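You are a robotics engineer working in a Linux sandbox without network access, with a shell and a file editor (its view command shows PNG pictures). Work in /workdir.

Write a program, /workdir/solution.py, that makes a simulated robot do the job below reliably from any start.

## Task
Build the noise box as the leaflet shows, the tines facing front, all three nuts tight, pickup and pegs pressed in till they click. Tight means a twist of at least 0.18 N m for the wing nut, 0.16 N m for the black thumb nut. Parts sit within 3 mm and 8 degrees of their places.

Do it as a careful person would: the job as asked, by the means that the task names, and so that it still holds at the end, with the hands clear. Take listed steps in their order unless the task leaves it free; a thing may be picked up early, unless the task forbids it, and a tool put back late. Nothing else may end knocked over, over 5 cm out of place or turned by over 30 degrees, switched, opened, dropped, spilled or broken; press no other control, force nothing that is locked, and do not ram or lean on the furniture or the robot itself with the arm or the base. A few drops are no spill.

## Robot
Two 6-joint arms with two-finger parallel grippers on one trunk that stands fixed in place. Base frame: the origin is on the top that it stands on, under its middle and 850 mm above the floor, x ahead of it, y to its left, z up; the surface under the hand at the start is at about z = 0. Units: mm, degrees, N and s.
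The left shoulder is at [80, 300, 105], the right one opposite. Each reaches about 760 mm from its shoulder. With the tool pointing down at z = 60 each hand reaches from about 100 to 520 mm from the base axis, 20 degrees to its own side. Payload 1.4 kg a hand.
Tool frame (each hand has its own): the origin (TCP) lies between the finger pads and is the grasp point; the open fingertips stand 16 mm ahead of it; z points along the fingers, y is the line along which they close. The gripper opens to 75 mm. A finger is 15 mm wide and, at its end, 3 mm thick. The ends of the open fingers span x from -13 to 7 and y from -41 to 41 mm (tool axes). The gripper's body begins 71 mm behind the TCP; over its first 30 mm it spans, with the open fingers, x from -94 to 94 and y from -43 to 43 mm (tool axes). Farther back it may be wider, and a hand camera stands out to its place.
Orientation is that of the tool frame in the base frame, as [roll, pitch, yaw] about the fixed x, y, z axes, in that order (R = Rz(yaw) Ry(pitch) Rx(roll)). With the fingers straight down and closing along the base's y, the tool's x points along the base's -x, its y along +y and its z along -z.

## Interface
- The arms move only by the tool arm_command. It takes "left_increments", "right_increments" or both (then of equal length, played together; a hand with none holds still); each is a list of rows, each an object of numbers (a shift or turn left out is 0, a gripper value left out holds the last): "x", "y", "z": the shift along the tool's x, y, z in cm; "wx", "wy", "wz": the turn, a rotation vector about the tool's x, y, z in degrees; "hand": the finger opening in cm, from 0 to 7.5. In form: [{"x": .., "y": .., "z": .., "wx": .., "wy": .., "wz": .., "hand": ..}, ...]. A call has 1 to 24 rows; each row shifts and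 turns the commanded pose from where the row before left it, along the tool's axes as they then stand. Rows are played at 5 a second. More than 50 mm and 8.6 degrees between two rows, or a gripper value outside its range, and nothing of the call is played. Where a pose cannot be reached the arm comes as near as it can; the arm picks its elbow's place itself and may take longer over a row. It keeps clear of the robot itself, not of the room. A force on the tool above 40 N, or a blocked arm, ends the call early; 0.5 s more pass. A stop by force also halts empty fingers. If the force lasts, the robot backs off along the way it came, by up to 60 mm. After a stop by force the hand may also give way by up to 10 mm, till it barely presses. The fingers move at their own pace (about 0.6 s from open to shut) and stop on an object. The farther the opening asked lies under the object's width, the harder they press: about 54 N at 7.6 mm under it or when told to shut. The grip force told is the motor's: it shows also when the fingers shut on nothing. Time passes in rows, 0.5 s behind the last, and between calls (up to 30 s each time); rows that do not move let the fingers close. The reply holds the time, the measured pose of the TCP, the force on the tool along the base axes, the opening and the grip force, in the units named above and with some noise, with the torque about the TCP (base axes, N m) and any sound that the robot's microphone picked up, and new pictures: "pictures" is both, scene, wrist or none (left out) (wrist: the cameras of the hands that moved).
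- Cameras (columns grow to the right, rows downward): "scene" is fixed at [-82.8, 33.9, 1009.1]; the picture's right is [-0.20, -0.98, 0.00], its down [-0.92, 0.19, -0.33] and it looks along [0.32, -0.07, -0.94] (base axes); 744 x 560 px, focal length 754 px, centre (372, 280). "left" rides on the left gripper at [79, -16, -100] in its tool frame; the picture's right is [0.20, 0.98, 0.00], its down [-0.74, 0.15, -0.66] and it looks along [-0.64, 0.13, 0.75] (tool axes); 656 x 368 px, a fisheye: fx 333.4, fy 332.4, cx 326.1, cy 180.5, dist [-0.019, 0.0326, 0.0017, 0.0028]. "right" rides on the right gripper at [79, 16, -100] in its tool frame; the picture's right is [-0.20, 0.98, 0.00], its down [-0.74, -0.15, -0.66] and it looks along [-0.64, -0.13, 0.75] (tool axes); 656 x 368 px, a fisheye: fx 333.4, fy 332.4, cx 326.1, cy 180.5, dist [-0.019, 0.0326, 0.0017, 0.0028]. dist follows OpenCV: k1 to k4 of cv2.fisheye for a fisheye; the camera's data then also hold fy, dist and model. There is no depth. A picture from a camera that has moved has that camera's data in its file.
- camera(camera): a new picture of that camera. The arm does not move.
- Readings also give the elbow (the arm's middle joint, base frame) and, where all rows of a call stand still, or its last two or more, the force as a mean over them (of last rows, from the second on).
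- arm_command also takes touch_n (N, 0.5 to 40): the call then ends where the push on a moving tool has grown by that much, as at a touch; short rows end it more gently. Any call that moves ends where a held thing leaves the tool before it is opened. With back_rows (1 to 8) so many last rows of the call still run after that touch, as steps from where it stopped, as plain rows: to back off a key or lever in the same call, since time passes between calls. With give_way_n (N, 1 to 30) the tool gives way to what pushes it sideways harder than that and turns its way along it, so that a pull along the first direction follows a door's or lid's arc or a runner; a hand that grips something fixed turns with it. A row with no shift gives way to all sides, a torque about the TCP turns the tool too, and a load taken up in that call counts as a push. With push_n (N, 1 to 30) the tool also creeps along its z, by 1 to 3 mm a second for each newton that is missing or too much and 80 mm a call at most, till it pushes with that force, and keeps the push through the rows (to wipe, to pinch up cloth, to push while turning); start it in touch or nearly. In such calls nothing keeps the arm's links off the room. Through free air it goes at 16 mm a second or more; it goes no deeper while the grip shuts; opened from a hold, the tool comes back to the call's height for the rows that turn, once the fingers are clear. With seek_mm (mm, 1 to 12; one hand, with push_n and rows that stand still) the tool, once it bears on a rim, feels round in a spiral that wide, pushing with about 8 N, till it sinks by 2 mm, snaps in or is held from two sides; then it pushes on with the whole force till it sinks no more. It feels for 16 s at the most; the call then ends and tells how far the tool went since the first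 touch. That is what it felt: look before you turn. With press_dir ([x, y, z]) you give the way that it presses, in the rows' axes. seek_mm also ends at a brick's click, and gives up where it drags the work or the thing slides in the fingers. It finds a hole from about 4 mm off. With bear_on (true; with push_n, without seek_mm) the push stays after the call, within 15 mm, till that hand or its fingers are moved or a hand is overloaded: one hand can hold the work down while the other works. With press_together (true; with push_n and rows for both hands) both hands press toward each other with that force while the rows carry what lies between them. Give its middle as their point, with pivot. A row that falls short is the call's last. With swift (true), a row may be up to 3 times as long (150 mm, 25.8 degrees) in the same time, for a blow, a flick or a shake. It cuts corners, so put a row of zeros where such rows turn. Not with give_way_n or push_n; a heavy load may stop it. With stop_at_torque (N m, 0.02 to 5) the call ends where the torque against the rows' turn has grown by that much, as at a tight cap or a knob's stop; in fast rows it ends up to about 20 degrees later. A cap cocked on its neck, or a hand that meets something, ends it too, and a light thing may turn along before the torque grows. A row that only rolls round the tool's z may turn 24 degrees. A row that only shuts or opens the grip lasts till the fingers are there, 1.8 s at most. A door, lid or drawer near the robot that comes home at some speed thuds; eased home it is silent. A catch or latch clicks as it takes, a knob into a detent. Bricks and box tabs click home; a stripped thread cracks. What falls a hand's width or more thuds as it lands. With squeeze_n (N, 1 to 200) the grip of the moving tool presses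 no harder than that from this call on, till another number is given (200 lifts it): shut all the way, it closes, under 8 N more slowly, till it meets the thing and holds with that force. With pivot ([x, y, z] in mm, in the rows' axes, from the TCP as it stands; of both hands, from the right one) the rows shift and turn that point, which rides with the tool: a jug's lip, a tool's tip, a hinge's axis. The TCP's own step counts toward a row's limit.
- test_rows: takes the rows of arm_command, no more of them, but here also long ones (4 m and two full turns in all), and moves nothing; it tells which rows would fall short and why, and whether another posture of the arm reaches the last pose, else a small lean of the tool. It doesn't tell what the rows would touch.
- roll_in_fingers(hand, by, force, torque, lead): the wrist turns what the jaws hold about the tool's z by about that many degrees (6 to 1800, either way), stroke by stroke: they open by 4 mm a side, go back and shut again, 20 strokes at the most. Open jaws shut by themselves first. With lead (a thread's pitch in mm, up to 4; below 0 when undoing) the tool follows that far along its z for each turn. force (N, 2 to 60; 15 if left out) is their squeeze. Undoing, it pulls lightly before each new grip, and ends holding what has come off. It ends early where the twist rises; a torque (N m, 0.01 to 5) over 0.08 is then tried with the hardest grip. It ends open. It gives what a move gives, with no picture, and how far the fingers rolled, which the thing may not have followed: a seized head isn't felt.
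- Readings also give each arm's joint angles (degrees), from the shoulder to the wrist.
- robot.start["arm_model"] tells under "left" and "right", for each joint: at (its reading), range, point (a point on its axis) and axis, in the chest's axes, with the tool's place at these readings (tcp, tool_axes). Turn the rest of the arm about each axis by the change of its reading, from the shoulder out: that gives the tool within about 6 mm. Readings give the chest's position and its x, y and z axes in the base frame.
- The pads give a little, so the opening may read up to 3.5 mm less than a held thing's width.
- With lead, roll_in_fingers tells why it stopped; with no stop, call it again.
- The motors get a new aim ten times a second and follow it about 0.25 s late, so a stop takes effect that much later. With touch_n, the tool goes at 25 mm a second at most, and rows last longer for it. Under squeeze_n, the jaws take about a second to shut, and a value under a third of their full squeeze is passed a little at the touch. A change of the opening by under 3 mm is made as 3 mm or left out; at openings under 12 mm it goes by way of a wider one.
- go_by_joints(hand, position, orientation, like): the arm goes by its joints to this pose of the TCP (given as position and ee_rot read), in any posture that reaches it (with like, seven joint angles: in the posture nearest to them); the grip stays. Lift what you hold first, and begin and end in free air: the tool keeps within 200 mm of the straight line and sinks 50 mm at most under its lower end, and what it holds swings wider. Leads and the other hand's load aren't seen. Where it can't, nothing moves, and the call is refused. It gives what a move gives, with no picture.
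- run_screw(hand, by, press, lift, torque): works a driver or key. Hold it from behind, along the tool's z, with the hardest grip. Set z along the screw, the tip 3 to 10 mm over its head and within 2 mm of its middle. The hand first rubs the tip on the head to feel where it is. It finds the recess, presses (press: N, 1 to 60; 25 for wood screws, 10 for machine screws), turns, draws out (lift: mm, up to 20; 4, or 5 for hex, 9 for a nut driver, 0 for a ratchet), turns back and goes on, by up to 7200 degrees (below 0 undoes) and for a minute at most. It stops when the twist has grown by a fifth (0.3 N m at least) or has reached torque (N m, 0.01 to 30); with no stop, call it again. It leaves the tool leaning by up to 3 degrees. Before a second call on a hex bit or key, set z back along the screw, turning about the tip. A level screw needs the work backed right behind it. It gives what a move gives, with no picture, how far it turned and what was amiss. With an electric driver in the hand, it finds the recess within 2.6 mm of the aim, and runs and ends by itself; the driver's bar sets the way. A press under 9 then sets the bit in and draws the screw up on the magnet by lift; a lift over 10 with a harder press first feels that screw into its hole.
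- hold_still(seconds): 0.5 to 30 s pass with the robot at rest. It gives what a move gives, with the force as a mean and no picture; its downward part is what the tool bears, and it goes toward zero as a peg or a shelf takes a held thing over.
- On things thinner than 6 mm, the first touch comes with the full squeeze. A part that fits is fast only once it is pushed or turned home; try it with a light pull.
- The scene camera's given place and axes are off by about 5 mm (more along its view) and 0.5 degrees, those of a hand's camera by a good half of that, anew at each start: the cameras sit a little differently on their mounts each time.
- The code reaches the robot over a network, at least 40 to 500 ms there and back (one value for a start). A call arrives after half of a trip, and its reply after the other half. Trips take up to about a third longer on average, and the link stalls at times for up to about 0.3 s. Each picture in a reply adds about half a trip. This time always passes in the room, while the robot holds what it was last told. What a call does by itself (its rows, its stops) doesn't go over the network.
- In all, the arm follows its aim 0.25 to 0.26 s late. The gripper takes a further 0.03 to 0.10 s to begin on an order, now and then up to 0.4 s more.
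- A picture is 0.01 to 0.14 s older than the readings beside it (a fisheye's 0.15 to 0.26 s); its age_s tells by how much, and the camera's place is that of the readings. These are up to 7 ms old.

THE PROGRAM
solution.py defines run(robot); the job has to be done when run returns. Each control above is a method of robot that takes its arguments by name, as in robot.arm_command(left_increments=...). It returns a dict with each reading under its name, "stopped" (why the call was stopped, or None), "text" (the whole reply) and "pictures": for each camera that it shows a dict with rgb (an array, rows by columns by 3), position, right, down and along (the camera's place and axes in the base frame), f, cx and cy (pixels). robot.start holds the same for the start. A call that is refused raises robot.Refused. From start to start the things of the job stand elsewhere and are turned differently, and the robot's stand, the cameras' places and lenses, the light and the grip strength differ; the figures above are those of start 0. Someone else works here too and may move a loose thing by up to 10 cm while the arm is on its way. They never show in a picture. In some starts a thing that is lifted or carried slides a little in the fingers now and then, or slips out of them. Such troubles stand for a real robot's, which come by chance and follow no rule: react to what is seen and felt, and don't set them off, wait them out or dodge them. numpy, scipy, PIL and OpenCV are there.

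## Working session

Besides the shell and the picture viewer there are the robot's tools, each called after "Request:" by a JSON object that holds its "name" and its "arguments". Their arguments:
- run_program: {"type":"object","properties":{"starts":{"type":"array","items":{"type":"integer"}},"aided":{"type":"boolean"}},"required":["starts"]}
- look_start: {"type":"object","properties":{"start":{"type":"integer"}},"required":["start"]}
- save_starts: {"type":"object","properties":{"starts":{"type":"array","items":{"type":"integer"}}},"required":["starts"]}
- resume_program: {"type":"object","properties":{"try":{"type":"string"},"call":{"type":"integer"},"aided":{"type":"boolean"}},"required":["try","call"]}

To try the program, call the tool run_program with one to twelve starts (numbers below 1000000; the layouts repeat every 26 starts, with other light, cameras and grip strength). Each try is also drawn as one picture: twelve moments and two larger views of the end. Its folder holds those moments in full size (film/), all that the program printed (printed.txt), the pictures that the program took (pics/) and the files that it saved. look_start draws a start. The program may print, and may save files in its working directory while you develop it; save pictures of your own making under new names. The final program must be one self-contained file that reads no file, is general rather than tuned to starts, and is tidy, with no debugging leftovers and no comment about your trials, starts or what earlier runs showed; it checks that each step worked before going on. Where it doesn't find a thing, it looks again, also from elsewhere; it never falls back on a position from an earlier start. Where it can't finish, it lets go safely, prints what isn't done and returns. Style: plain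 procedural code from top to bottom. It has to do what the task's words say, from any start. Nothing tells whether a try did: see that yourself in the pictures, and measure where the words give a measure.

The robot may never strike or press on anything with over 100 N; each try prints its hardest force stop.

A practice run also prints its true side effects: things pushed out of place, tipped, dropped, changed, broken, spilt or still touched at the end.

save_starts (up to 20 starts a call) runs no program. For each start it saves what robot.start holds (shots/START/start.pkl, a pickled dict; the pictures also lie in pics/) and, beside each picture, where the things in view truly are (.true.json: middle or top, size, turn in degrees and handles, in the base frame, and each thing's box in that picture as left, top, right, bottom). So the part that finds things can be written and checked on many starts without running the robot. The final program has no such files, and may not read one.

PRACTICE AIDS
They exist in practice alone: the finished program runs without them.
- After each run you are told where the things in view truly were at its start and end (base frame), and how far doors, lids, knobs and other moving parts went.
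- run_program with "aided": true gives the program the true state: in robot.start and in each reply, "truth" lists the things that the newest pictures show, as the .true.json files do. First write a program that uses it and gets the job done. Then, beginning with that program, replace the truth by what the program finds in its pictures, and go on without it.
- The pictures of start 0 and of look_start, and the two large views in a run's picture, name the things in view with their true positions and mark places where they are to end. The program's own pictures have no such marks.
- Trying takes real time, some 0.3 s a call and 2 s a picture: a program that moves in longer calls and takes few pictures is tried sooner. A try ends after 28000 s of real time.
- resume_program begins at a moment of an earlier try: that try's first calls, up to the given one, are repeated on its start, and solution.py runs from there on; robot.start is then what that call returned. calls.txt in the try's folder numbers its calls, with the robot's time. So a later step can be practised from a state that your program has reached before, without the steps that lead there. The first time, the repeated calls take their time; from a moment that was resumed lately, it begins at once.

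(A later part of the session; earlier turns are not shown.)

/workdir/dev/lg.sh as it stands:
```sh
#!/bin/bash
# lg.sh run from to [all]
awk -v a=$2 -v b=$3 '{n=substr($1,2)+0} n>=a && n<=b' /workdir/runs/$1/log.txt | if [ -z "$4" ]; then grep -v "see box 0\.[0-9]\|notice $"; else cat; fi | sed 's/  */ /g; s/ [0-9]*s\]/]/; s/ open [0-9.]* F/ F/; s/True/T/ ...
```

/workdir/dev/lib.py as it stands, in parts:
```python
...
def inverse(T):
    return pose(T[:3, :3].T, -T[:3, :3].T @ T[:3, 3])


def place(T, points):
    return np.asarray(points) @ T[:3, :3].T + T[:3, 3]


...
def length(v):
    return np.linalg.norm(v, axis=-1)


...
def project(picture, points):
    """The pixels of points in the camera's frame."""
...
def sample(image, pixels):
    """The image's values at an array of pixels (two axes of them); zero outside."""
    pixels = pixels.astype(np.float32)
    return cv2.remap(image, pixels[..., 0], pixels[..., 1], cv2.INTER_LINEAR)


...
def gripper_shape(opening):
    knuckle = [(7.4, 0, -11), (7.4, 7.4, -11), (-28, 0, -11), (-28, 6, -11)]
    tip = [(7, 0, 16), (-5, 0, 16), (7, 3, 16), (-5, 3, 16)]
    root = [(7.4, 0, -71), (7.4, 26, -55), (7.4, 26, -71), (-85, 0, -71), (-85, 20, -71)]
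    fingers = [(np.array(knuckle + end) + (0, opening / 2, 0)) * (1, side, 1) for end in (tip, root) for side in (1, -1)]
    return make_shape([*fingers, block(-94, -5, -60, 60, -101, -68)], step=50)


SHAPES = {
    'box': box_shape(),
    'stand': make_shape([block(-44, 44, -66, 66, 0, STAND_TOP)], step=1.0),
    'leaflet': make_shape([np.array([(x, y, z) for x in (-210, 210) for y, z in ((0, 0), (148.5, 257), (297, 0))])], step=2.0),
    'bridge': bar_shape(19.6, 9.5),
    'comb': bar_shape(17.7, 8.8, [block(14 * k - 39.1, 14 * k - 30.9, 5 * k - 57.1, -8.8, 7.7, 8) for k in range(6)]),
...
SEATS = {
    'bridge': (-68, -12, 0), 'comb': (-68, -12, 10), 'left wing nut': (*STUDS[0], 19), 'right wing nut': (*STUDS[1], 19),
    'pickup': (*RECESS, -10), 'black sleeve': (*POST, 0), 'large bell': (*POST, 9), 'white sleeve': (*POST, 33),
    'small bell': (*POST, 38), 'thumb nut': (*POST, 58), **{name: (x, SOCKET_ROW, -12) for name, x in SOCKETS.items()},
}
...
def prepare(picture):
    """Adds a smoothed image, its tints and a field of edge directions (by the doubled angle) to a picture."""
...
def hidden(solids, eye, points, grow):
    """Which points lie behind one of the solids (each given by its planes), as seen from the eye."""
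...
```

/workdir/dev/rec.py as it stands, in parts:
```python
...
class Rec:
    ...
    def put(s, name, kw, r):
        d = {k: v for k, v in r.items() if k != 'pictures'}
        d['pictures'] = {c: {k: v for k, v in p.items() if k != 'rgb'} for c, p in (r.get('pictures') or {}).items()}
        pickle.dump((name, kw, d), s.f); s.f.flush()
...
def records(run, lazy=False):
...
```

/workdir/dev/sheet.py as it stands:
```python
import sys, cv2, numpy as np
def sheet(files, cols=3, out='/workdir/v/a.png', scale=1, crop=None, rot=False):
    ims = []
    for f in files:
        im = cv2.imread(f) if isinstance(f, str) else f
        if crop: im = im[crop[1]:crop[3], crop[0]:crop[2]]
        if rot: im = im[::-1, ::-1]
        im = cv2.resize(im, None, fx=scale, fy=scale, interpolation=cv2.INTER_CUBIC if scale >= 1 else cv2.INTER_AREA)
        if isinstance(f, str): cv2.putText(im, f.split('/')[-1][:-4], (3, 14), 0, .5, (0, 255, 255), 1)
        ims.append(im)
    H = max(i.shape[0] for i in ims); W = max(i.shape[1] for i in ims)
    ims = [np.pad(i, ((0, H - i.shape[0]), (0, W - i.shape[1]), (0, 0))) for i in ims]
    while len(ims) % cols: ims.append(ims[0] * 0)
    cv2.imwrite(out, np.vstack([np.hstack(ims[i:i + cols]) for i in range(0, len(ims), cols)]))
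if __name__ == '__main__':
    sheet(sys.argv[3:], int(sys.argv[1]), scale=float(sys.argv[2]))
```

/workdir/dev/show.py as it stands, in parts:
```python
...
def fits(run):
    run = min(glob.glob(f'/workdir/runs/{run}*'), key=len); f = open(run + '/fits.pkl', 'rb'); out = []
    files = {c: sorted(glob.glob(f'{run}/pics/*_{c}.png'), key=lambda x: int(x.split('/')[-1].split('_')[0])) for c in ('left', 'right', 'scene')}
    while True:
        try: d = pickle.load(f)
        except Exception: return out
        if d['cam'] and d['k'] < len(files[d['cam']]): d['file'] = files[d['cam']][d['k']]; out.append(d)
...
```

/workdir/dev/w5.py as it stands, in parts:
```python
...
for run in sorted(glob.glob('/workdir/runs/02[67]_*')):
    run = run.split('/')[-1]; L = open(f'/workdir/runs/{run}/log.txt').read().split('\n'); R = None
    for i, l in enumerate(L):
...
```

```bash
cd /workdir/dev; export OMP_NUM_THREADS=1; cat > n1.py <<'E'
"""template comparison for the held part"""
from tru import *
from rec import records, full
from show import fits
import sys, glob, re
def surface(picture, shape, X, blockers):
    eye = inverse(X)[:3, 3]; sight = eye - shape['points']
    k = np.flatnonzero(((shape['face_a'] * sight).sum(1) > 0) & (shape['rank'] < 2500 / len(sight)))
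    k = k[~hidden(shape['planes'], eye, shape['points'][k], -0.08)]
    short = shape['points'] + 5 * sight / length(sight)[:, None]
    for other, Y in blockers: k = k[~hidden(other['planes'], inverse(Y)[:3, 3], place(inverse(Y) @ X, short[k]), 1.0)]
    return shape['points'][k]
def looks(picture, X, points): return sample(picture['field'], project(picture, place(X, points))[None])[0].ravel()
def ncc(a, b): return a @ b / np.sqrt((a @ a) * (b @ b) + 1e-9)
out = []
for run in sorted(glob.glob('/workdir/runs/0[23]*')):
    run = run.split('/')[-1]
    if int(run[:3]) < 27 or run[:3] in ('031', '032', '033', '034'): continue
    try: F = fits(run); lens = records(run)[0][2]['pictures']
    except Exception as e: continue
    log = open(f'/workdir/runs/{run}/log.txt').read()
    slid = {int(n) for n in re.findall(r'\[(\d+) \d+s\]\s+load True[^\n]*SLID', log)}
    F = [d for d in F if d.get('held') and d['name'] in SEATS and not d['quiet']]
    calls = [(a, b) for a, b in zip(F, F[1:]) if a['n'] == b['n'] and a['name'] == b['name']]
    def pic(d): return prepare(dict(lens[d['cam']], rgb=cv2.imread(d['file'])[:, :, ::-1].copy()))
    for (a0, b0), (a, b) in zip(calls, calls[1:]):
        if a0['name'] != a['name'] or a0['cam'] != a['cam'] or a['n'] == a0['n']: continue
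        if not any(np.allclose(a['start'], d['pose'], atol=0.3) for d in (a0, b0)): continue
        shape = SHAPES[a['name']]; X = a['start']
        apart = length(place(b['pose'], shape['points'][::50]) - place(X, shape['points'][::50])).max()
        if a['n'] not in slid and (apart < 2.5 or np.random.rand() > 0.12): continue
        P0, P = pic(a0), pic(a); pts = surface(P, shape, X, [(gripper_shape(a['opening']), inverse(a['seat']))])
        old = looks(P0, X, pts)
        r = (run, a['n'], a['name'], a['n'] in slid, round(apart, 1), round(ncc(old, looks(P, X, pts)), 2), round(ncc(old, looks(P, b['pose'], pts)), 2), round(a['share'], 2), round(b['share'], 2), a['n'] - a0['n'])
        out.append(r)
pickle.dump(out, open('n1.pkl', 'wb'))
for r in out:
    if r[3]: print(r[0].replace('_start', '-'), *r[1:3], *r[4:])
E
time python3 n1.py
```

```text
027-16 574 white sleeve 11.1 0.5 0.31 0.67 0.82 2
027-16 1103 long spring 2.6 0.46 0.7 0.49 0.77 9
027-17 600 black sleeve 2.3 0.94 0.9 0.45 0.52 3
027-17 1008 yellow peg 3.8 0.46 0.59 0.4 0.77 3
027-17 1131 long spring 2.1 0.75 0.5 0.58 0.72 3
027-6 462 black sleeve 0.8 0.74 0.75 0.65 0.68 2
027-6 489 large bell 2.1 0.44 0.48 0.65 0.84 3
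027-63 518 black sleeve 10.7 0.66 0.26 0.68 0.88 2
027-65 717 black sleeve 9.6 0.66 0.32 0.74 0.88 2
027-65 779 white sleeve 10.9 0.37 0.24 0.65 0.76 2
027-65 981 red peg 3.3 0.66 0.85 0.43 0.86 2
027-67 534 black sleeve 14.5 0.54 0.3 0.66 0.8 2
028-16 975 long spring 1.3 0.68 0.06 0.47 0.83 2
028-29 953 red peg 16.2 0.94 0.44 0.42 0.52 5
028-29 964 red peg 10.6 0.41 0.18 0.23 0.65 2
028-29 966 red peg 1.6 0.8 0.83 0.45 0.52 2
028-29 994 red peg 7.5 0.98 0.68 0.49 0.65 2
028-33 887 short spring 9.7 0.56 0.35 0.52 0.69 2
028-33 1467 long spring 7.0 0.34 0.4 0.62 0.72 2
028-33 1469 long spring 5.2 0.32 0.33 0.58 0.77 2
028-38 572 white sleeve 9.3 0.53 0.19 0.6 0.78 2
028-38 945 long spring 5.6 0.36 0.4 0.57 0.68 2
028-40 591 large bell 2.5 0.46 0.66 0.14 0.89 3
028-67 850 red peg 2.1 0.7 0.61 0.61 0.79 2
028-73 1135 blue peg 0.6 0.62 0.61 0.58 0.61 2
028-75 46 bridge 1.2 0.91 0.86 0.72 0.8 2
028-75 627 black sleeve 0.3 0.72 0.71 0.65 0.73 2
028-75 1015 short spring 2.5 0.48 0.65 0.52 0.75 2
029-104 524 black sleeve 13.4 0.63 0.19 0.61 0.92 2
029-104 939 long spring 2.3 0.78 0.44 0.64 0.77 3
029-108 517 white sleeve 10.9 0.44 0.21 0.68 0.86 2
029-108 890 short spring 1.5 0.68 0.82 0.67 0.84 3
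029-108 910 long spring 2.7 0.4 0.62 0.5 0.64 2
029-108 916 long spring 3.4 0.91 0.6 0.58 0.71 3
029-109 517 black sleeve 1.2 0.62 0.61 0.67 0.73 2
029-109 576 white sleeve 9.7 0.58 0.24 0.58 0.9 2
029-109 912 long spring 11.8 0.69 0.35 0.55 0.67 2
029-109 916 long spring 4.2 0.78 0.38 0.63 0.8 4
029-110 513 black sleeve 0.8 0.68 0.67 0.66 0.75 2
029-110 932 short spring 3.1 0.39 0.53 0.36 0.64 2
029-110 969 long spring 8.8 0.3 0.41 0.55 0.86 2
029-114 49 bridge 1.5 0.92 0.89 0.71 0.89 2
029-114 60 bridge 2.0 0.86 0.82 0.67 0.8 2
029-114 841 green peg 4.6 0.52 0.67 0.52 0.82 2
029-115 513 white sleeve 9.8 0.54 0.22 0.65 0.71 2
029-121 514 black sleeve 11.1 0.92 0.54 0.63 0.79 3
029-121 564 black sleeve 2.2 0.18 0.39 0.16 0.92 2
029-121 969 long spring 2.2 0.79 0.34 0.71 0.88 2
029-122 78 comb 3.4 0.73 0.91 0.82 0.85 2
029-122 498 large bell 5.8 0.31 0.73 0.11 0.82 2
029-124 501 black sleeve 0.9 0.54 0.55 0.6 0.73 2
029-124 563 white sleeve 11.1 0.62 0.33 0.42 0.55 2
029-128 1035 long spring 2.3 0.9 0.57 0.71 0.86 9
029-128 1053 long spring 7.4 0.91 0.52 0.79 0.94 2
029-128 1075 long spring 6.3 0.92 0.54 0.74 0.87 2
029-129 575 white sleeve 3.3 0.58 0.55 0.36 0.8 2
029-129 930 short spring 5.8 0.6 0.5 0.62 0.8 4
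030-131 134 long spring 3.3 0.4 0.32 0.63 0.79 2
030-133 159 short spring 3.0 0.8 0.66 0.59 0.64 2
035-145 511 black sleeve 13.6 0.61 0.24 0.6 0.96 2
035-147 495 black sleeve 7.5 0.94 0.58 0.56 0.59 2
035-147 775 black sleeve 0.7 0.88 0.8 0.52 0.7 2
035-147 1320 black sleeve 3.2 0.64 0.64 0.64 0.74 2
035-151 279 right wing nut 0.4 0.91 0.9 0.55 0.59 2
035-154 533 black sleeve 0.3 0.75 0.75 0.65 0.7 2
035-155 520 black sleeve 0.9 0.69 0.7 0.68 0.71 2
035-155 543 large bell 1.4 0.48 0.58 0.86 0.92 3
035-155 573 white sleeve 1.0 0.93 0.89 0.51 0.53 2
035-155 952 long spring 4.7 0.74 0.45 0.53 0.76 2
036-156 202 comb 7.9 0.51 0.81 0.38 0.92 2
036-156 820 short spring 2.1 0.68 0.52 0.65 0.76 2
036-161 74 bridge 1.2 0.94 0.89 0.72 0.8 2
037-161 171 comb 4.3 0.51 0.84 0.62 0.75 2
038-169 165 left wing nut 0.6 0.72 0.61 0.52 0.57 2
038-169 855 red peg 5.1 0.89 0.84 0.69 0.82 2
038-169 1124 green peg 9.9 0.96 0.49 0.58 0.88 2
038-169 1152 green peg 10.3 0.65 0.72 0.62 0.88 2
038-169 1166 green peg 3.6 0.82 0.79 0.71 0.85 2
038-171 831 black sleeve 6.6 0.72 0.55 0.37 0.7 2
038-171 833 black sleeve 0.8 0.37 0.56 0.38 0.64 2
038-171 1956 long spring 5.7 0.75 0.41 0.51 0.88 4
038-172 1774 long spring 11.9 0.45 0.46 0.51 0.66 2
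038-172 1776 long spring 5.4 0.43 0.44 0.52 0.66 2
039-167 48 bridge 1.7 0.88 0.77 0.68 0.72 2
039-167 364 black sleeve 6.5 0.5 0.09 0.33 0.48 2
039-167 1299 long spring 4.8 0.86 0.46 0.55 0.62 4
039-168 331 black sleeve 0.7 0.66 0.66 0.7 0.85 2
039-168 684 green peg 18.0 0.94 0.79 0.67 0.79 2
039-168 696 green peg 3.0 0.89 0.93 0.52 0.72 2
039-168 700 green peg 1.6 0.78 0.88 0.47 0.79 2
039-168 723 green peg 3.1 0.91 0.96 0.56 0.86 2
039-168 732 green peg 2.5 0.87 0.83 0.63 0.83 2
039-168 735 green peg 1.7 0.98 0.96 0.85 0.92 3
039-168 739 green peg 0.7 0.99 0.98 0.85 0.94 4
039-168 746 green peg 0.9 0.94 0.97 0.6 0.8 2
039-168 791 green peg 2.5 0.86 0.78 0.73 0.87 2
039-168 805 green peg 3.2 0.83 0.82 0.59 0.77 2
039-168 885 blue peg 4.5 0.95 0.93 0.64 0.88 2
039-169 397 black sleeve 10.8 0.8 0.41 0.43 0.56 2
039-169 844 red peg 20.6 0.99 0.36 0.52 0.7 9
039-169 916 red peg 12.1 0.87 0.42 0.63 0.55 2
039-169 977 red peg 3.6 0.73 0.76 0.56 0.86 2
039-170 731 red peg 2.7 0.84 0.86 0.74 0.86 3
039-170 740 red peg 3.1 0.7 0.76 0.73 0.85 3
039-170 838 yellow peg 16.3 -0.04 0.18 0.28 0.52 2
039-170 1180 blue peg 17.2 0.87 0.75 0.74 1.0 2
039-170 1192 blue peg 0.6 0.92 0.94 0.78 0.96 2
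039-170 1254 blue peg 6.0 0.81 0.73 0.51 0.72 2
039-170 1259 blue peg 2.6 0.96 0.94 0.67 0.77 3
039-170 1274 blue peg 4.6 0.84 0.74 0.48 0.59 2
039-170 1276 blue peg 2.9 0.85 0.82 0.48 0.61 2
039-170 1278 blue peg 40.1 0.93 0.52 0.57 0.69 2
039-170 1282 blue peg 5.9 0.86 0.72 0.68 0.9 4
039-170 1354 blue peg 2.6 0.82 0.76 0.82 0.91 2
039-171 600 black sleeve 10.2 0.71 0.43 0.44 0.75 2
039-172 526 pickup 4.3 0.89 0.81 0.54 0.79 2
039-172 747 white sleeve 4.0 0.56 0.53 0.62 0.92 2
039-172 1321 blue peg 2.6 0.98 0.96 0.77 0.95 2
039-172 1335 blue peg 37.5 -0.09 0.14 0.0 0.64 3
039-172 1339 blue peg 34.8 0.63 0.26 0.42 0.74 4
039-172 1342 blue peg 40.6 0.99 0.54 0.71 0.84 3
039-172 1387 blue peg 2.2 0.96 0.9 0.74 0.89 2
039-172 1419 short spring 7.8 0.63 0.45 0.57 0.77 2
039-172 1463 short spring 3.5 0.52 0.4 0.51 0.75 2
039-172 1775 long spring 6.2 0.53 0.49 0.66 0.73 3
039-172 1789 long spring 5.1 0.68 0.7 0.6 0.68 2
real	0m23.045s
user	0m22.014s
sys	0m0.746s
```

```bash
cd /workdir/dev; export OMP_NUM_THREADS=1; cat > n2.py <<'E'
from tru import *
from rec import records, full
from show import fits
import sys, glob, re
def surface(picture, shape, X, blockers):
    eye = inverse(X)[:3, 3]; sight = eye - shape['points']
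    k = np.flatnonzero(((shape['face_a'] * sight).sum(1) > 0) & (shape['rank'] < 2500 / len(sight)))
    k = k[~hidden(shape['planes'], eye, shape['points'][k], -0.08)]
    short = shape['points'] + 5 * sight / length(sight)[:, None]
    for other, Y in blockers: k = k[~hidden(other['planes'], inverse(Y)[:3, 3], place(inverse(Y) @ X, short[k]), 1.0)]
    return shape['points'][k]
def looks(picture, X, points): return sample(picture['field'], project(picture, place(X, points))[None])[0].ravel()
def ncc(a, b): return a @ b / np.sqrt((a @ a) * (b @ b) + 1e-9)
out = []
for run in sorted(glob.glob('/workdir/runs/0[23]*')):
    run = run.split('/')[-1]
    if int(run[:3]) < 27 or run[:3] in ('031', '032', '033', '034'): continue
    try: F = fits(run); lens = records(run)[0][2]['pictures']
    except Exception as e: continue
    log = open(f'/workdir/runs/{run}/log.txt').read()
    slid = {int(n) for n in re.findall(r'\[(\d+) \d+s\]\s+load True[^\n]*SLID', log)}
    plans = [(int(n), 'fallen' in l) for n, l in re.findall(r'\[(\d+) \d+s\] PLAN([^\n]*)', log)]
    F = [d for d in F if d.get('held') and d['name'] in SEATS and not d['quiet']]
    calls = [(a, b) for a, b in zip(F, F[1:]) if a['n'] == b['n'] and a['name'] == b['name']]
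    def pic(d): return prepare(dict(lens[d['cam']], rgb=cv2.imread(d['file'])[:, :, ::-1].copy()))
    hold = None
    for a, b in calls:
        plan = max([p for p in plans if p[0] <= a['n']], default=None)
        if plan is None or plan[1]: continue
        shape = SHAPES[a['name']]
        if hold != plan:
            hold = plan; X0 = (b if a['n'] in slid else a)['pose']; P0 = pic(a); n0 = a['n']
            pts = surface(P0, shape, X0, [(gripper_shape(a['opening']), inverse(a['seat']))]); old = looks(P0, X0, pts); continue
        apart = length(place(b['pose'], shape['points'][::50]) - place(a['pose'], shape['points'][::50])).max()
        if a['n'] not in slid and (apart < 1.5 or b['share'] < a['share'] - 0.02): continue
        P = pic(a)
        out.append((run, a['n'], a['name'], a['n'] in slid, round(apart, 1), *[round(ncc(old, looks(P, X, pts)), 2) for X in (X0, a['pose'], b['pose'])], round(a['share'], 2), round(b['share'], 2), a['n'] - n0))
pickle.dump(out, open('n2.pkl', 'wb'))
def show(r): print(r[0].replace('_start', '-'), *r[1:3], *r[4:])
print('accepted, apart>1.5')
for r in out:
    if r[3] and r[4] > 1.5: show(r)
print('not accepted', sum(not r[3] for r in out))
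for r in out:
    if not r[3] and r[7] > max(r[5:7]) + 0.03: show(r)
E
time python3 n2.py
```

```text
accepted, apart>1.5
027-16 574 white sleeve 11.2 0.44 0.44 0.22 0.67 0.82 12
027-16 1103 long spring 2.4 0.42 0.34 0.63 0.49 0.77 159
027-17 600 black sleeve 2.3 0.61 0.61 0.62 0.45 0.52 91
027-17 1008 yellow peg 3.8 0.44 0.44 0.58 0.4 0.77 3
027-17 1131 long spring 2.1 0.75 0.75 0.5 0.58 0.72 3
027-6 489 large bell 2.0 0.44 0.46 0.48 0.65 0.84 3
027-63 518 black sleeve 10.7 0.57 0.58 0.25 0.68 0.88 11
027-65 717 black sleeve 9.6 0.62 0.62 0.31 0.74 0.88 12
027-65 779 white sleeve 11.0 0.35 0.35 0.16 0.65 0.76 11
027-65 981 red peg 3.3 0.5 0.54 0.63 0.43 0.86 12
027-67 534 black sleeve 14.6 0.55 0.55 0.22 0.66 0.8 10
028-29 953 red peg 16.2 0.39 0.4 0.26 0.42 0.52 9
028-29 964 red peg 10.6 0.11 0.08 0.32 0.23 0.65 20
028-29 966 red peg 1.7 0.12 0.3 0.31 0.45 0.52 22
028-29 994 red peg 7.5 0.26 0.37 0.3 0.49 0.65 50
028-33 887 short spring 9.6 0.54 0.53 0.39 0.52 0.69 4
028-33 1467 long spring 6.9 0.34 0.33 0.4 0.62 0.72 2
028-33 1469 long spring 5.6 0.35 0.27 0.33 0.58 0.77 4
028-38 572 white sleeve 9.3 0.47 0.51 0.2 0.6 0.78 13
028-38 945 long spring 5.7 0.36 0.37 0.4 0.57 0.68 2
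028-40 591 large bell 2.4 0.43 0.47 0.65 0.14 0.89 5
028-67 850 red peg 2.0 0.68 0.68 0.56 0.61 0.79 4
028-75 1015 short spring 2.0 0.5 0.51 0.63 0.52 0.75 4
029-104 524 black sleeve 13.5 0.6 0.6 0.16 0.61 0.92 14
029-104 939 long spring 2.3 0.47 0.46 0.33 0.64 0.77 9
029-108 517 white sleeve 10.9 0.34 0.36 0.13 0.68 0.86 12
029-108 910 long spring 2.5 0.43 0.44 0.6 0.5 0.64 4
029-108 916 long spring 3.3 0.43 0.62 0.46 0.58 0.71 10
029-109 576 white sleeve 9.8 0.44 0.44 0.19 0.58 0.9 13
029-109 912 long spring 11.8 0.58 0.58 0.27 0.55 0.67 4
029-109 916 long spring 4.2 0.62 0.26 0.41 0.63 0.8 8
029-110 932 short spring 3.2 0.39 0.4 0.53 0.36 0.64 2
029-110 969 long spring 8.8 0.3 0.31 0.41 0.55 0.86 2
029-114 60 bridge 1.9 0.75 0.74 0.77 0.67 0.8 13
029-114 841 green peg 4.5 0.48 0.49 0.64 0.52 0.82 4
029-115 513 white sleeve 9.9 0.41 0.41 0.25 0.65 0.71 13
029-121 514 black sleeve 11.1 0.71 0.71 0.48 0.63 0.79 12
029-121 564 black sleeve 2.2 0.29 0.29 0.36 0.16 0.92 4
029-121 969 long spring 2.3 0.79 0.78 0.34 0.71 0.88 2
029-122 498 large bell 5.8 0.33 0.34 0.74 0.11 0.82 4
029-124 563 white sleeve 11.2 0.13 0.17 -0.04 0.42 0.55 14
029-128 1035 long spring 2.3 0.65 0.62 0.49 0.71 0.86 16
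029-128 1053 long spring 7.4 0.65 0.54 0.42 0.79 0.94 34
029-128 1057 long spring 4.9 0.62 0.44 0.45 0.59 0.82 38
029-128 1075 long spring 6.2 0.65 0.57 0.43 0.74 0.87 56
029-128 1079 long spring 3.7 0.63 0.41 0.46 0.7 0.85 60
029-129 575 white sleeve 3.2 0.33 0.32 0.43 0.36 0.8 13
029-129 930 short spring 5.8 0.56 0.56 0.43 0.62 0.8 6
030-131 134 long spring 3.3 0.4 0.4 0.32 0.63 0.79 2
030-133 159 short spring 3.1 0.8 0.79 0.66 0.59 0.64 2
035-145 511 black sleeve 13.6 0.51 0.52 0.23 0.6 0.96 10
035-147 495 black sleeve 7.5 0.94 0.94 0.58 0.56 0.59 2
035-147 1320 black sleeve 3.2 0.64 0.64 0.62 0.64 0.74 13
035-155 952 long spring 4.7 0.67 0.67 0.39 0.53 0.76 4
036-156 202 comb 7.1 0.34 0.42 0.61 0.38 0.92 25
036-156 820 short spring 2.1 0.63 0.63 0.48 0.65 0.76 4
036-158 65 bridge 8.4 0.86 0.85 0.71 0.54 0.72 17
037-161 171 comb 1.8 0.5 0.78 0.84 0.62 0.75 4
038-171 831 black sleeve 6.6 0.39 0.38 0.47 0.37 0.7 15
039-167 48 bridge 1.8 0.88 0.89 0.77 0.68 0.72 2
039-171 600 black sleeve 10.3 0.18 0.16 0.41 0.44 0.75 15
039-172 747 white sleeve 3.9 0.56 0.56 0.53 0.62 0.92 2
039-172 1419 short spring 7.8 0.58 0.57 0.43 0.57 0.77 4
039-172 1463 short spring 3.6 0.61 0.39 0.54 0.51 0.75 48
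not accepted 1637
028-33 1161 short spring 15.6 0.38 0.34 0.42 0.62 0.63 278
028-33 1377 short spring 9.9 0.37 0.34 0.41 0.71 0.7 494
028-33 1395 short spring 8.5 0.39 0.39 0.43 0.69 0.68 512
028-33 1474 long spring 6.0 0.36 0.35 0.43 0.78 0.78 9
028-38 624 thumb nut 3.4 0.76 0.77 0.8 0.73 0.79 6
028-38 956 long spring 5.8 0.36 0.37 0.41 0.64 0.63 13
028-38 975 long spring 3.3 0.39 0.39 0.45 0.7 0.68 32
028-38 979 long spring 2.7 0.41 0.45 0.5 0.85 0.88 36
028-54 608 thumb nut 3.1 0.77 0.78 0.81 0.9 0.94 6
028-65 748 thumb nut 3.9 0.68 0.69 0.72 0.86 0.85 5
028-65 750 thumb nut 4.0 0.64 0.65 0.7 0.82 0.9 7
028-65 752 thumb nut 3.9 0.68 0.69 0.73 0.88 0.88 9
028-65 754 thumb nut 4.3 0.69 0.7 0.73 0.9 0.96 11
028-67 692 thumb nut 3.6 0.67 0.66 0.71 0.81 0.86 13
028-67 699 thumb nut 3.7 0.67 0.67 0.71 0.8 0.81 20
035-144 83 bridge 2.6 0.79 0.8 0.84 0.77 0.88 5
035-148 582 thumb nut 3.3 0.77 0.77 0.8 0.78 0.83 4
035-148 589 thumb nut 3.2 0.76 0.76 0.79 0.76 0.8 11
035-148 591 thumb nut 3.4 0.71 0.71 0.75 0.78 0.83 13
035-148 598 thumb nut 3.5 0.73 0.73 0.77 0.77 0.81 20
035-148 600 thumb nut 3.5 0.71 0.71 0.75 0.76 0.83 22
035-152 632 thumb nut 3.3 0.78 0.78 0.81 0.83 0.84 6
035-155 585 white sleeve 3.8 0.27 0.32 0.42 0.76 0.79 14
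037-158 118 bridge 4.3 0.3 0.33 0.37 0.67 0.76 14
037-160 91 bridge 1.6 0.63 0.63 0.66 0.71 0.79 13
039-170 125 left wing nut 1.8 0.71 0.76 0.8 0.81 0.85 19
039-171 67 bridge 2.0 0.62 0.61 0.66 0.73 0.79 13
039-171 587 black sleeve 10.1 0.33 0.32 0.44 0.7 0.86 2
039-171 591 black sleeve 9.6 0.36 0.34 0.55 0.71 0.77 6
039-171 594 black sleeve 9.8 0.35 0.33 0.56 0.75 0.76 9
039-171 596 black sleeve 9.9 0.36 0.32 0.54 0.73 0.75 11
039-171 598 black sleeve 9.7 0.37 0.34 0.56 0.73 0.74 13
039-172 68 bridge 2.0 0.57 0.56 0.6 0.71 0.84 16
real	1m7.853s
user	1m4.941s
sys	0m2.267s
```

```bash
cd /workdir; dev/lg.sh 039_start171 140 149 | grep "see left\|TROU\|PLAN"; dev/lg.sh 039_start171 314 321 | grep "see right\|TROU\|PLAN";  dev/lg.sh 039_start171 418 425 | grep "see right\|TROU\|PLAN"; dev/lg.sh 039_start172 139 162 | grep "see left\|TROU\|PLAN";  dev/lg.sh 039_start172 261 336 | grep "see left\|TROU\|PLAN"
```

```text
[140] PLAN left wing nut ('left', 'tilt -57') fallen [429.8 -9.6 6.9] t90 h58 fits move world 33 31.6
[146] see left wing nut 0.5 0.51/1.20 56 [0 0.7 1.3 -0.6 3.3 -1.8]
[148] see left wing nut 0 0.49/0.83 56 [-0.4 -0.5 -1.1 1.4 2.3 -0.9]
[148] TROUBLE the left wing nut is no longer in its place
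[314] PLAN right wing nut ('right', 'tilt -87') fallen [402.1 -26.0 6.9] t90 h172 fits move world -3 31.6
[318] see right wing nut 1.0 1.00/1.81 19 [0.5 -0.1 0.3 0.2 0 0.1]
[320] TROUBLE the right wing nut is no longer in its place
[418] PLAN right wing nut ('right', 'tilt -81') fallen [127.4 -146.9 6.9] t90 h-10 fits move world 9 31.6
[422] see right wing nut 0.6 0.62/1.44 58 [0.6 0.9 0.6 1.2 -2.2 0.2]
[424] see right wing nut 0 0.42/1.16 49 [0.1 -0.1 -0.5 0.9 0.7 -0.1]
[424] TROUBLE the right wing nut is no longer in its place
[139] PLAN left wing nut ('left', 'tilt -45') fallen [328.0 -83.4 49.9] t90 h80 fits move world 45 31.6
[144] see left wing nut 0 0.37/1.01 29 [0 -0.8 0.1 0 -2.1 -0.6]
[155] PLAN left wing nut ('left', 'tilt -45') fallen [327.6 -84.3 49.9] t90 h85 fits move world 45 31.6
[159] see left wing nut 0.5 0.53/1.07 56 [-0.3 0.4 1.8 -1.2 2.8 -2.0]
[161] see left wing nut 0 0.47/0.89 58 [-0.5 0 -0.7 0.1 2.3 0]
[161] TROUBLE the left wing nut is no longer in its place
[261] PLAN left wing nut ('left', 'tilt -69') fallen [110.5 72.3 6.9] t90 h16 fits move world 21 31.6
[265] see left wing nut 0.6 0.59/0.95 64 [-0.2 -0.2 -0.4 0.3 4.2 -0.2]
[267] see left wing nut 0 0.50/0.81 59 [0.2 0.2 0 0.3 -2.4 -0.7]
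[267] TROUBLE the left wing nut is no longer in its place
[285] PLAN left wing nut ('left', 'tilt -69') fallen [110.7 72.7 6.9] t90 h13 fits move world 21 31.6
[289] see left wing nut 0 0.47/0.87 51 [-0.1 0.1 0.2 -1.4 4.4 -0.8]
[296] PLAN left wing nut ('right', 'tilt -81') fallen [110.5 72.4 6.9] t90 h14 fits move world 9 31.6
[303] see left wing nut 0 0.39/0.53 38 [-0.2 -1.2 -0.9 0.6 -0.8 -0.4]
[312] PLAN left wing nut ('right', 'tilt 87') fallen [110.5 72.3 6.9] t90 h17 fits move world -3 31.6
[317] see left wing nut 0.6 0.63/1.44 58 [0.6 0 0.2 -1.2 -1.0 -0.1]
[319] see left wing nut 0.6 0.56/1.28 65 [-0.2 -0.2 -0.2 -1.3 0.6 -0.8]
[321] see left wing nut 0.5 0.54/1.23 73 [0.3 -0.9 0.4 1.2 -2.3 -0.3]
[325] see left wing nut 0.6 0.55/1.24 76 [0.3 -0.3 0.2 1.8 -2.0 -1.0]
[329] see left wing nut 0.5 0.50/1.19 70 [0.4 -0.5 0.2 1.6 -1.1 -0.6]
```

```bash
cd /workdir/dev; export OMP_NUM_THREADS=1; python3 show.py 039_start172 4 300 161 267 321 329 161r 267r 321r 329r; cp ../v/a.png /tmp/b.png; python3 show.py 039_start171 4 300 146 148 422 424 146r 148r 422r 424r; python3 -c "
import cv2,numpy as np
cv2.imwrite('/workdir/v/a.png', np.vstack([cv2.imread('/tmp/b.png'), cv2.imread('/workdir/v/a.png')]))"
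```

```text
(no output)
```

View /workdir/v/a.png

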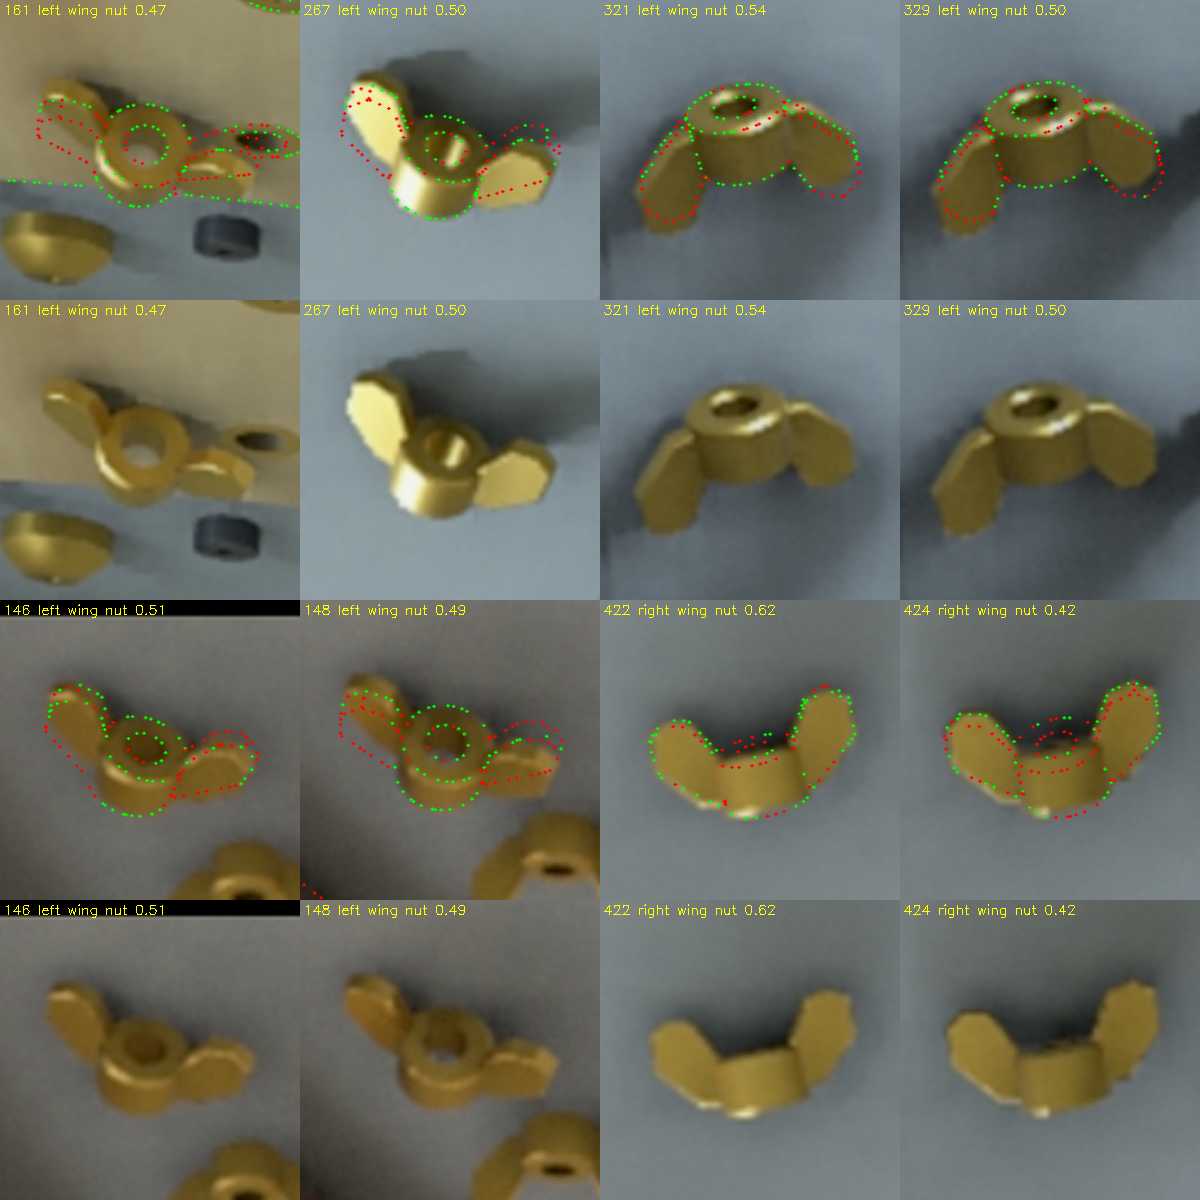

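```bash
cd /workdir/dev; cat sub.py; cat ../src/a_geometry.py | grep -n "^def " | tr '\n' ' '; sed -n 120,160p ../src/c_parts.py; grep -n "def begin" -A28 ../src/e_belief.py; grep -n "def set_landmark" -B1 -A14 ../src/e_belief.py
```

```text
def sub(f, *pairs):
    f = path(f); s = open(f).read()
    for a, b in zip(pairs[::2], pairs[1::2]):
        assert a in s, (f, a); s = s.replace(a, b)
    open(f, 'w').write(s)
def swap(f, name, text):
    """replace a whole top-level function"""
    import re
    f = path(f); s = open(f).read(); m = re.search(rf'^def {name}\(.*?(?=^\S|\Z)', s, re.S | re.M); assert m, name
    end = re.search(r'^\S', s[m.start() + 4:][s[m.start() + 4:].index('\n'):], re.M)
    stop = m.start() + 4 + s[m.start() + 4:].index('\n') + end.start() if end else len(s)
    open(f, 'w').write(s[:m.start()] + (text.strip('\n') + '\n\n\n' if text.strip() else '') + s[stop:])
def path(f): return f if "." in f else f"/workdir/src/{f}.py"
20:def rx(a): 25:def ry(a): 30:def rz(a): 35:def pose(R=np.eye(3), p=(0, 0, 0)): 41:def shift(x, y, z): 45:def inverse(T): 49:def place(T, points): 53:def twist(v): 58:def untwist(T): 62:def gap(A, B): 67:def doubt_about(T, spread): 73:def yaw_of(T): 77:def wrap(angle, period=360): 81:def length(v): 95:def link_poses(hand, q): 104:def joint_axes(hand, links): 109:def jacobian(hand, links, point): 115:def gravity_torques(hand, q): 124:def solve_joints(hand, T): 143:def project(picture, points): 157:def rays(picture, pixels): 171:def sample(image, pixels): 
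# Where each part ends in the box's frame, in the leaflet's order.
SEATS = {
    'bridge': (-68, -12, 0), 'comb': (-68, -12, 10), 'left wing nut': (*STUDS[0], 19), 'right wing nut': (*STUDS[1], 19),
    'pickup': (*RECESS, -10), 'black sleeve': (*POST, 0), 'large bell': (*POST, 9), 'white sleeve': (*POST, 33),
    'small bell': (*POST, 38), 'thumb nut': (*POST, 58), **{name: (x, SOCKET_ROW, -12) for name, x in SOCKETS.items()},
}

PRESSED = ('pickup', *SOCKETS)

# Where the fingertips hold each part, in its own frame, and how wide it is there.
GRIPS = {
    'bridge': ((0, 0, 3), 20), 'comb': ((-7, -19, 2.5), 56), 'left wing nut': ((0, 0, 2), 13.4),
    'right wing nut': ((0, 0, 2), 13.4), 'pickup': ((0, 0, 13.5), 33.6), 'black sleeve': ((0, 0, 14), 14),
    'large bell': ((0, 0, 3), 56), 'white sleeve': ((0, 0, 8), 14), 'small bell': ((0, 0, 3), 44),
    'thumb nut': ((0, 0, 3), 23.6), 'short spring': ((0, 0, 33), 16), 'long spring': ((0, 0, 42), 16),
    **{name: ((0, 0, top - 17), 15) for name, top in PEG_LENGTHS.items() if 'peg' in name},
}

# How far up inside a bell its hole begins.
CROWNS = {'large bell': 21, 'small bell': 17}

ROOM = make_shape([block(-300, 900, -500, 800, -50, 0), block(-300, 900, -520, -437, 0, 900), block(690, 800, -500, 800, 0, 900),
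                   block(430, 800, 350, 700, 0, 300), turned([(55, 0), (55, 60)]), turned([(35, 0), (35, 900)])], step=100)

things = {}
lost = {}
mounted = {}
racked = set(STAND_HOLES)
clicked = set()
fallen = set()


def layout():
    """The pose of every thing that is known and is not in a hand."""
    if 'box' not in belief['rest']:
        return dict(things)
    box = landmark('box')
    return {'box': box, **things, **{name: box @ T for name, T in mounted.items()}}


108:def begin(robot):
109-    session.update(robot=robot, tried=[], blind=False, scene=given_pose(robot.start['pictures']['scene']))
110-    belief.update(mean=np.r_[ARM_MEAN, ARM_MEAN, np.zeros(12)], rest={},
111-                  cov=np.diag(np.r_[ARM_SPREAD, ARM_SPREAD, np.ones(12)] ** 2))
112-    for hand in SIDE:
113-        q, T = read_joints(hand, robot.start)
114-        arms[hand] = {'q': q, 'aim': q, 'slack': np.zeros(6), 'stick': np.zeros((2, 6)), 'load': None,
115-                      'seat': inverse(T) @ given_pose(robot.start['pictures'][hand])}
116-    note(robot.start)
117-
118-
37-
38:def set_landmark(slot, T, spread):
39-    """Starts a landmark afresh at pose T."""
40-    k = SLOT[slot]
41-    belief['mean'][k], belief['rest'][slot] = np.r_[T[:2, 3], np.zeros(4)], shift(-T[0, 3], -T[1, 3], 0) @ T
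42-    belief['cov'][k, :], belief['cov'][:, k] = 0, 0
43-    belief['cov'][k, k] = np.square(spread)
44-
45-
46-def slopes(predict, mean, indices):
47-    """A predicted pose, and how it changes (in its own frame) with the belief."""
48-    X, H = predict(mean), np.zeros((6, len(mean)))
49-    for k in indices:
50-        H[:, k] = untwist(inverse(X) @ predict(mean + 0.01 * (np.arange(len(mean)) == k))) / 0.01
51-    return X, H
52-
```

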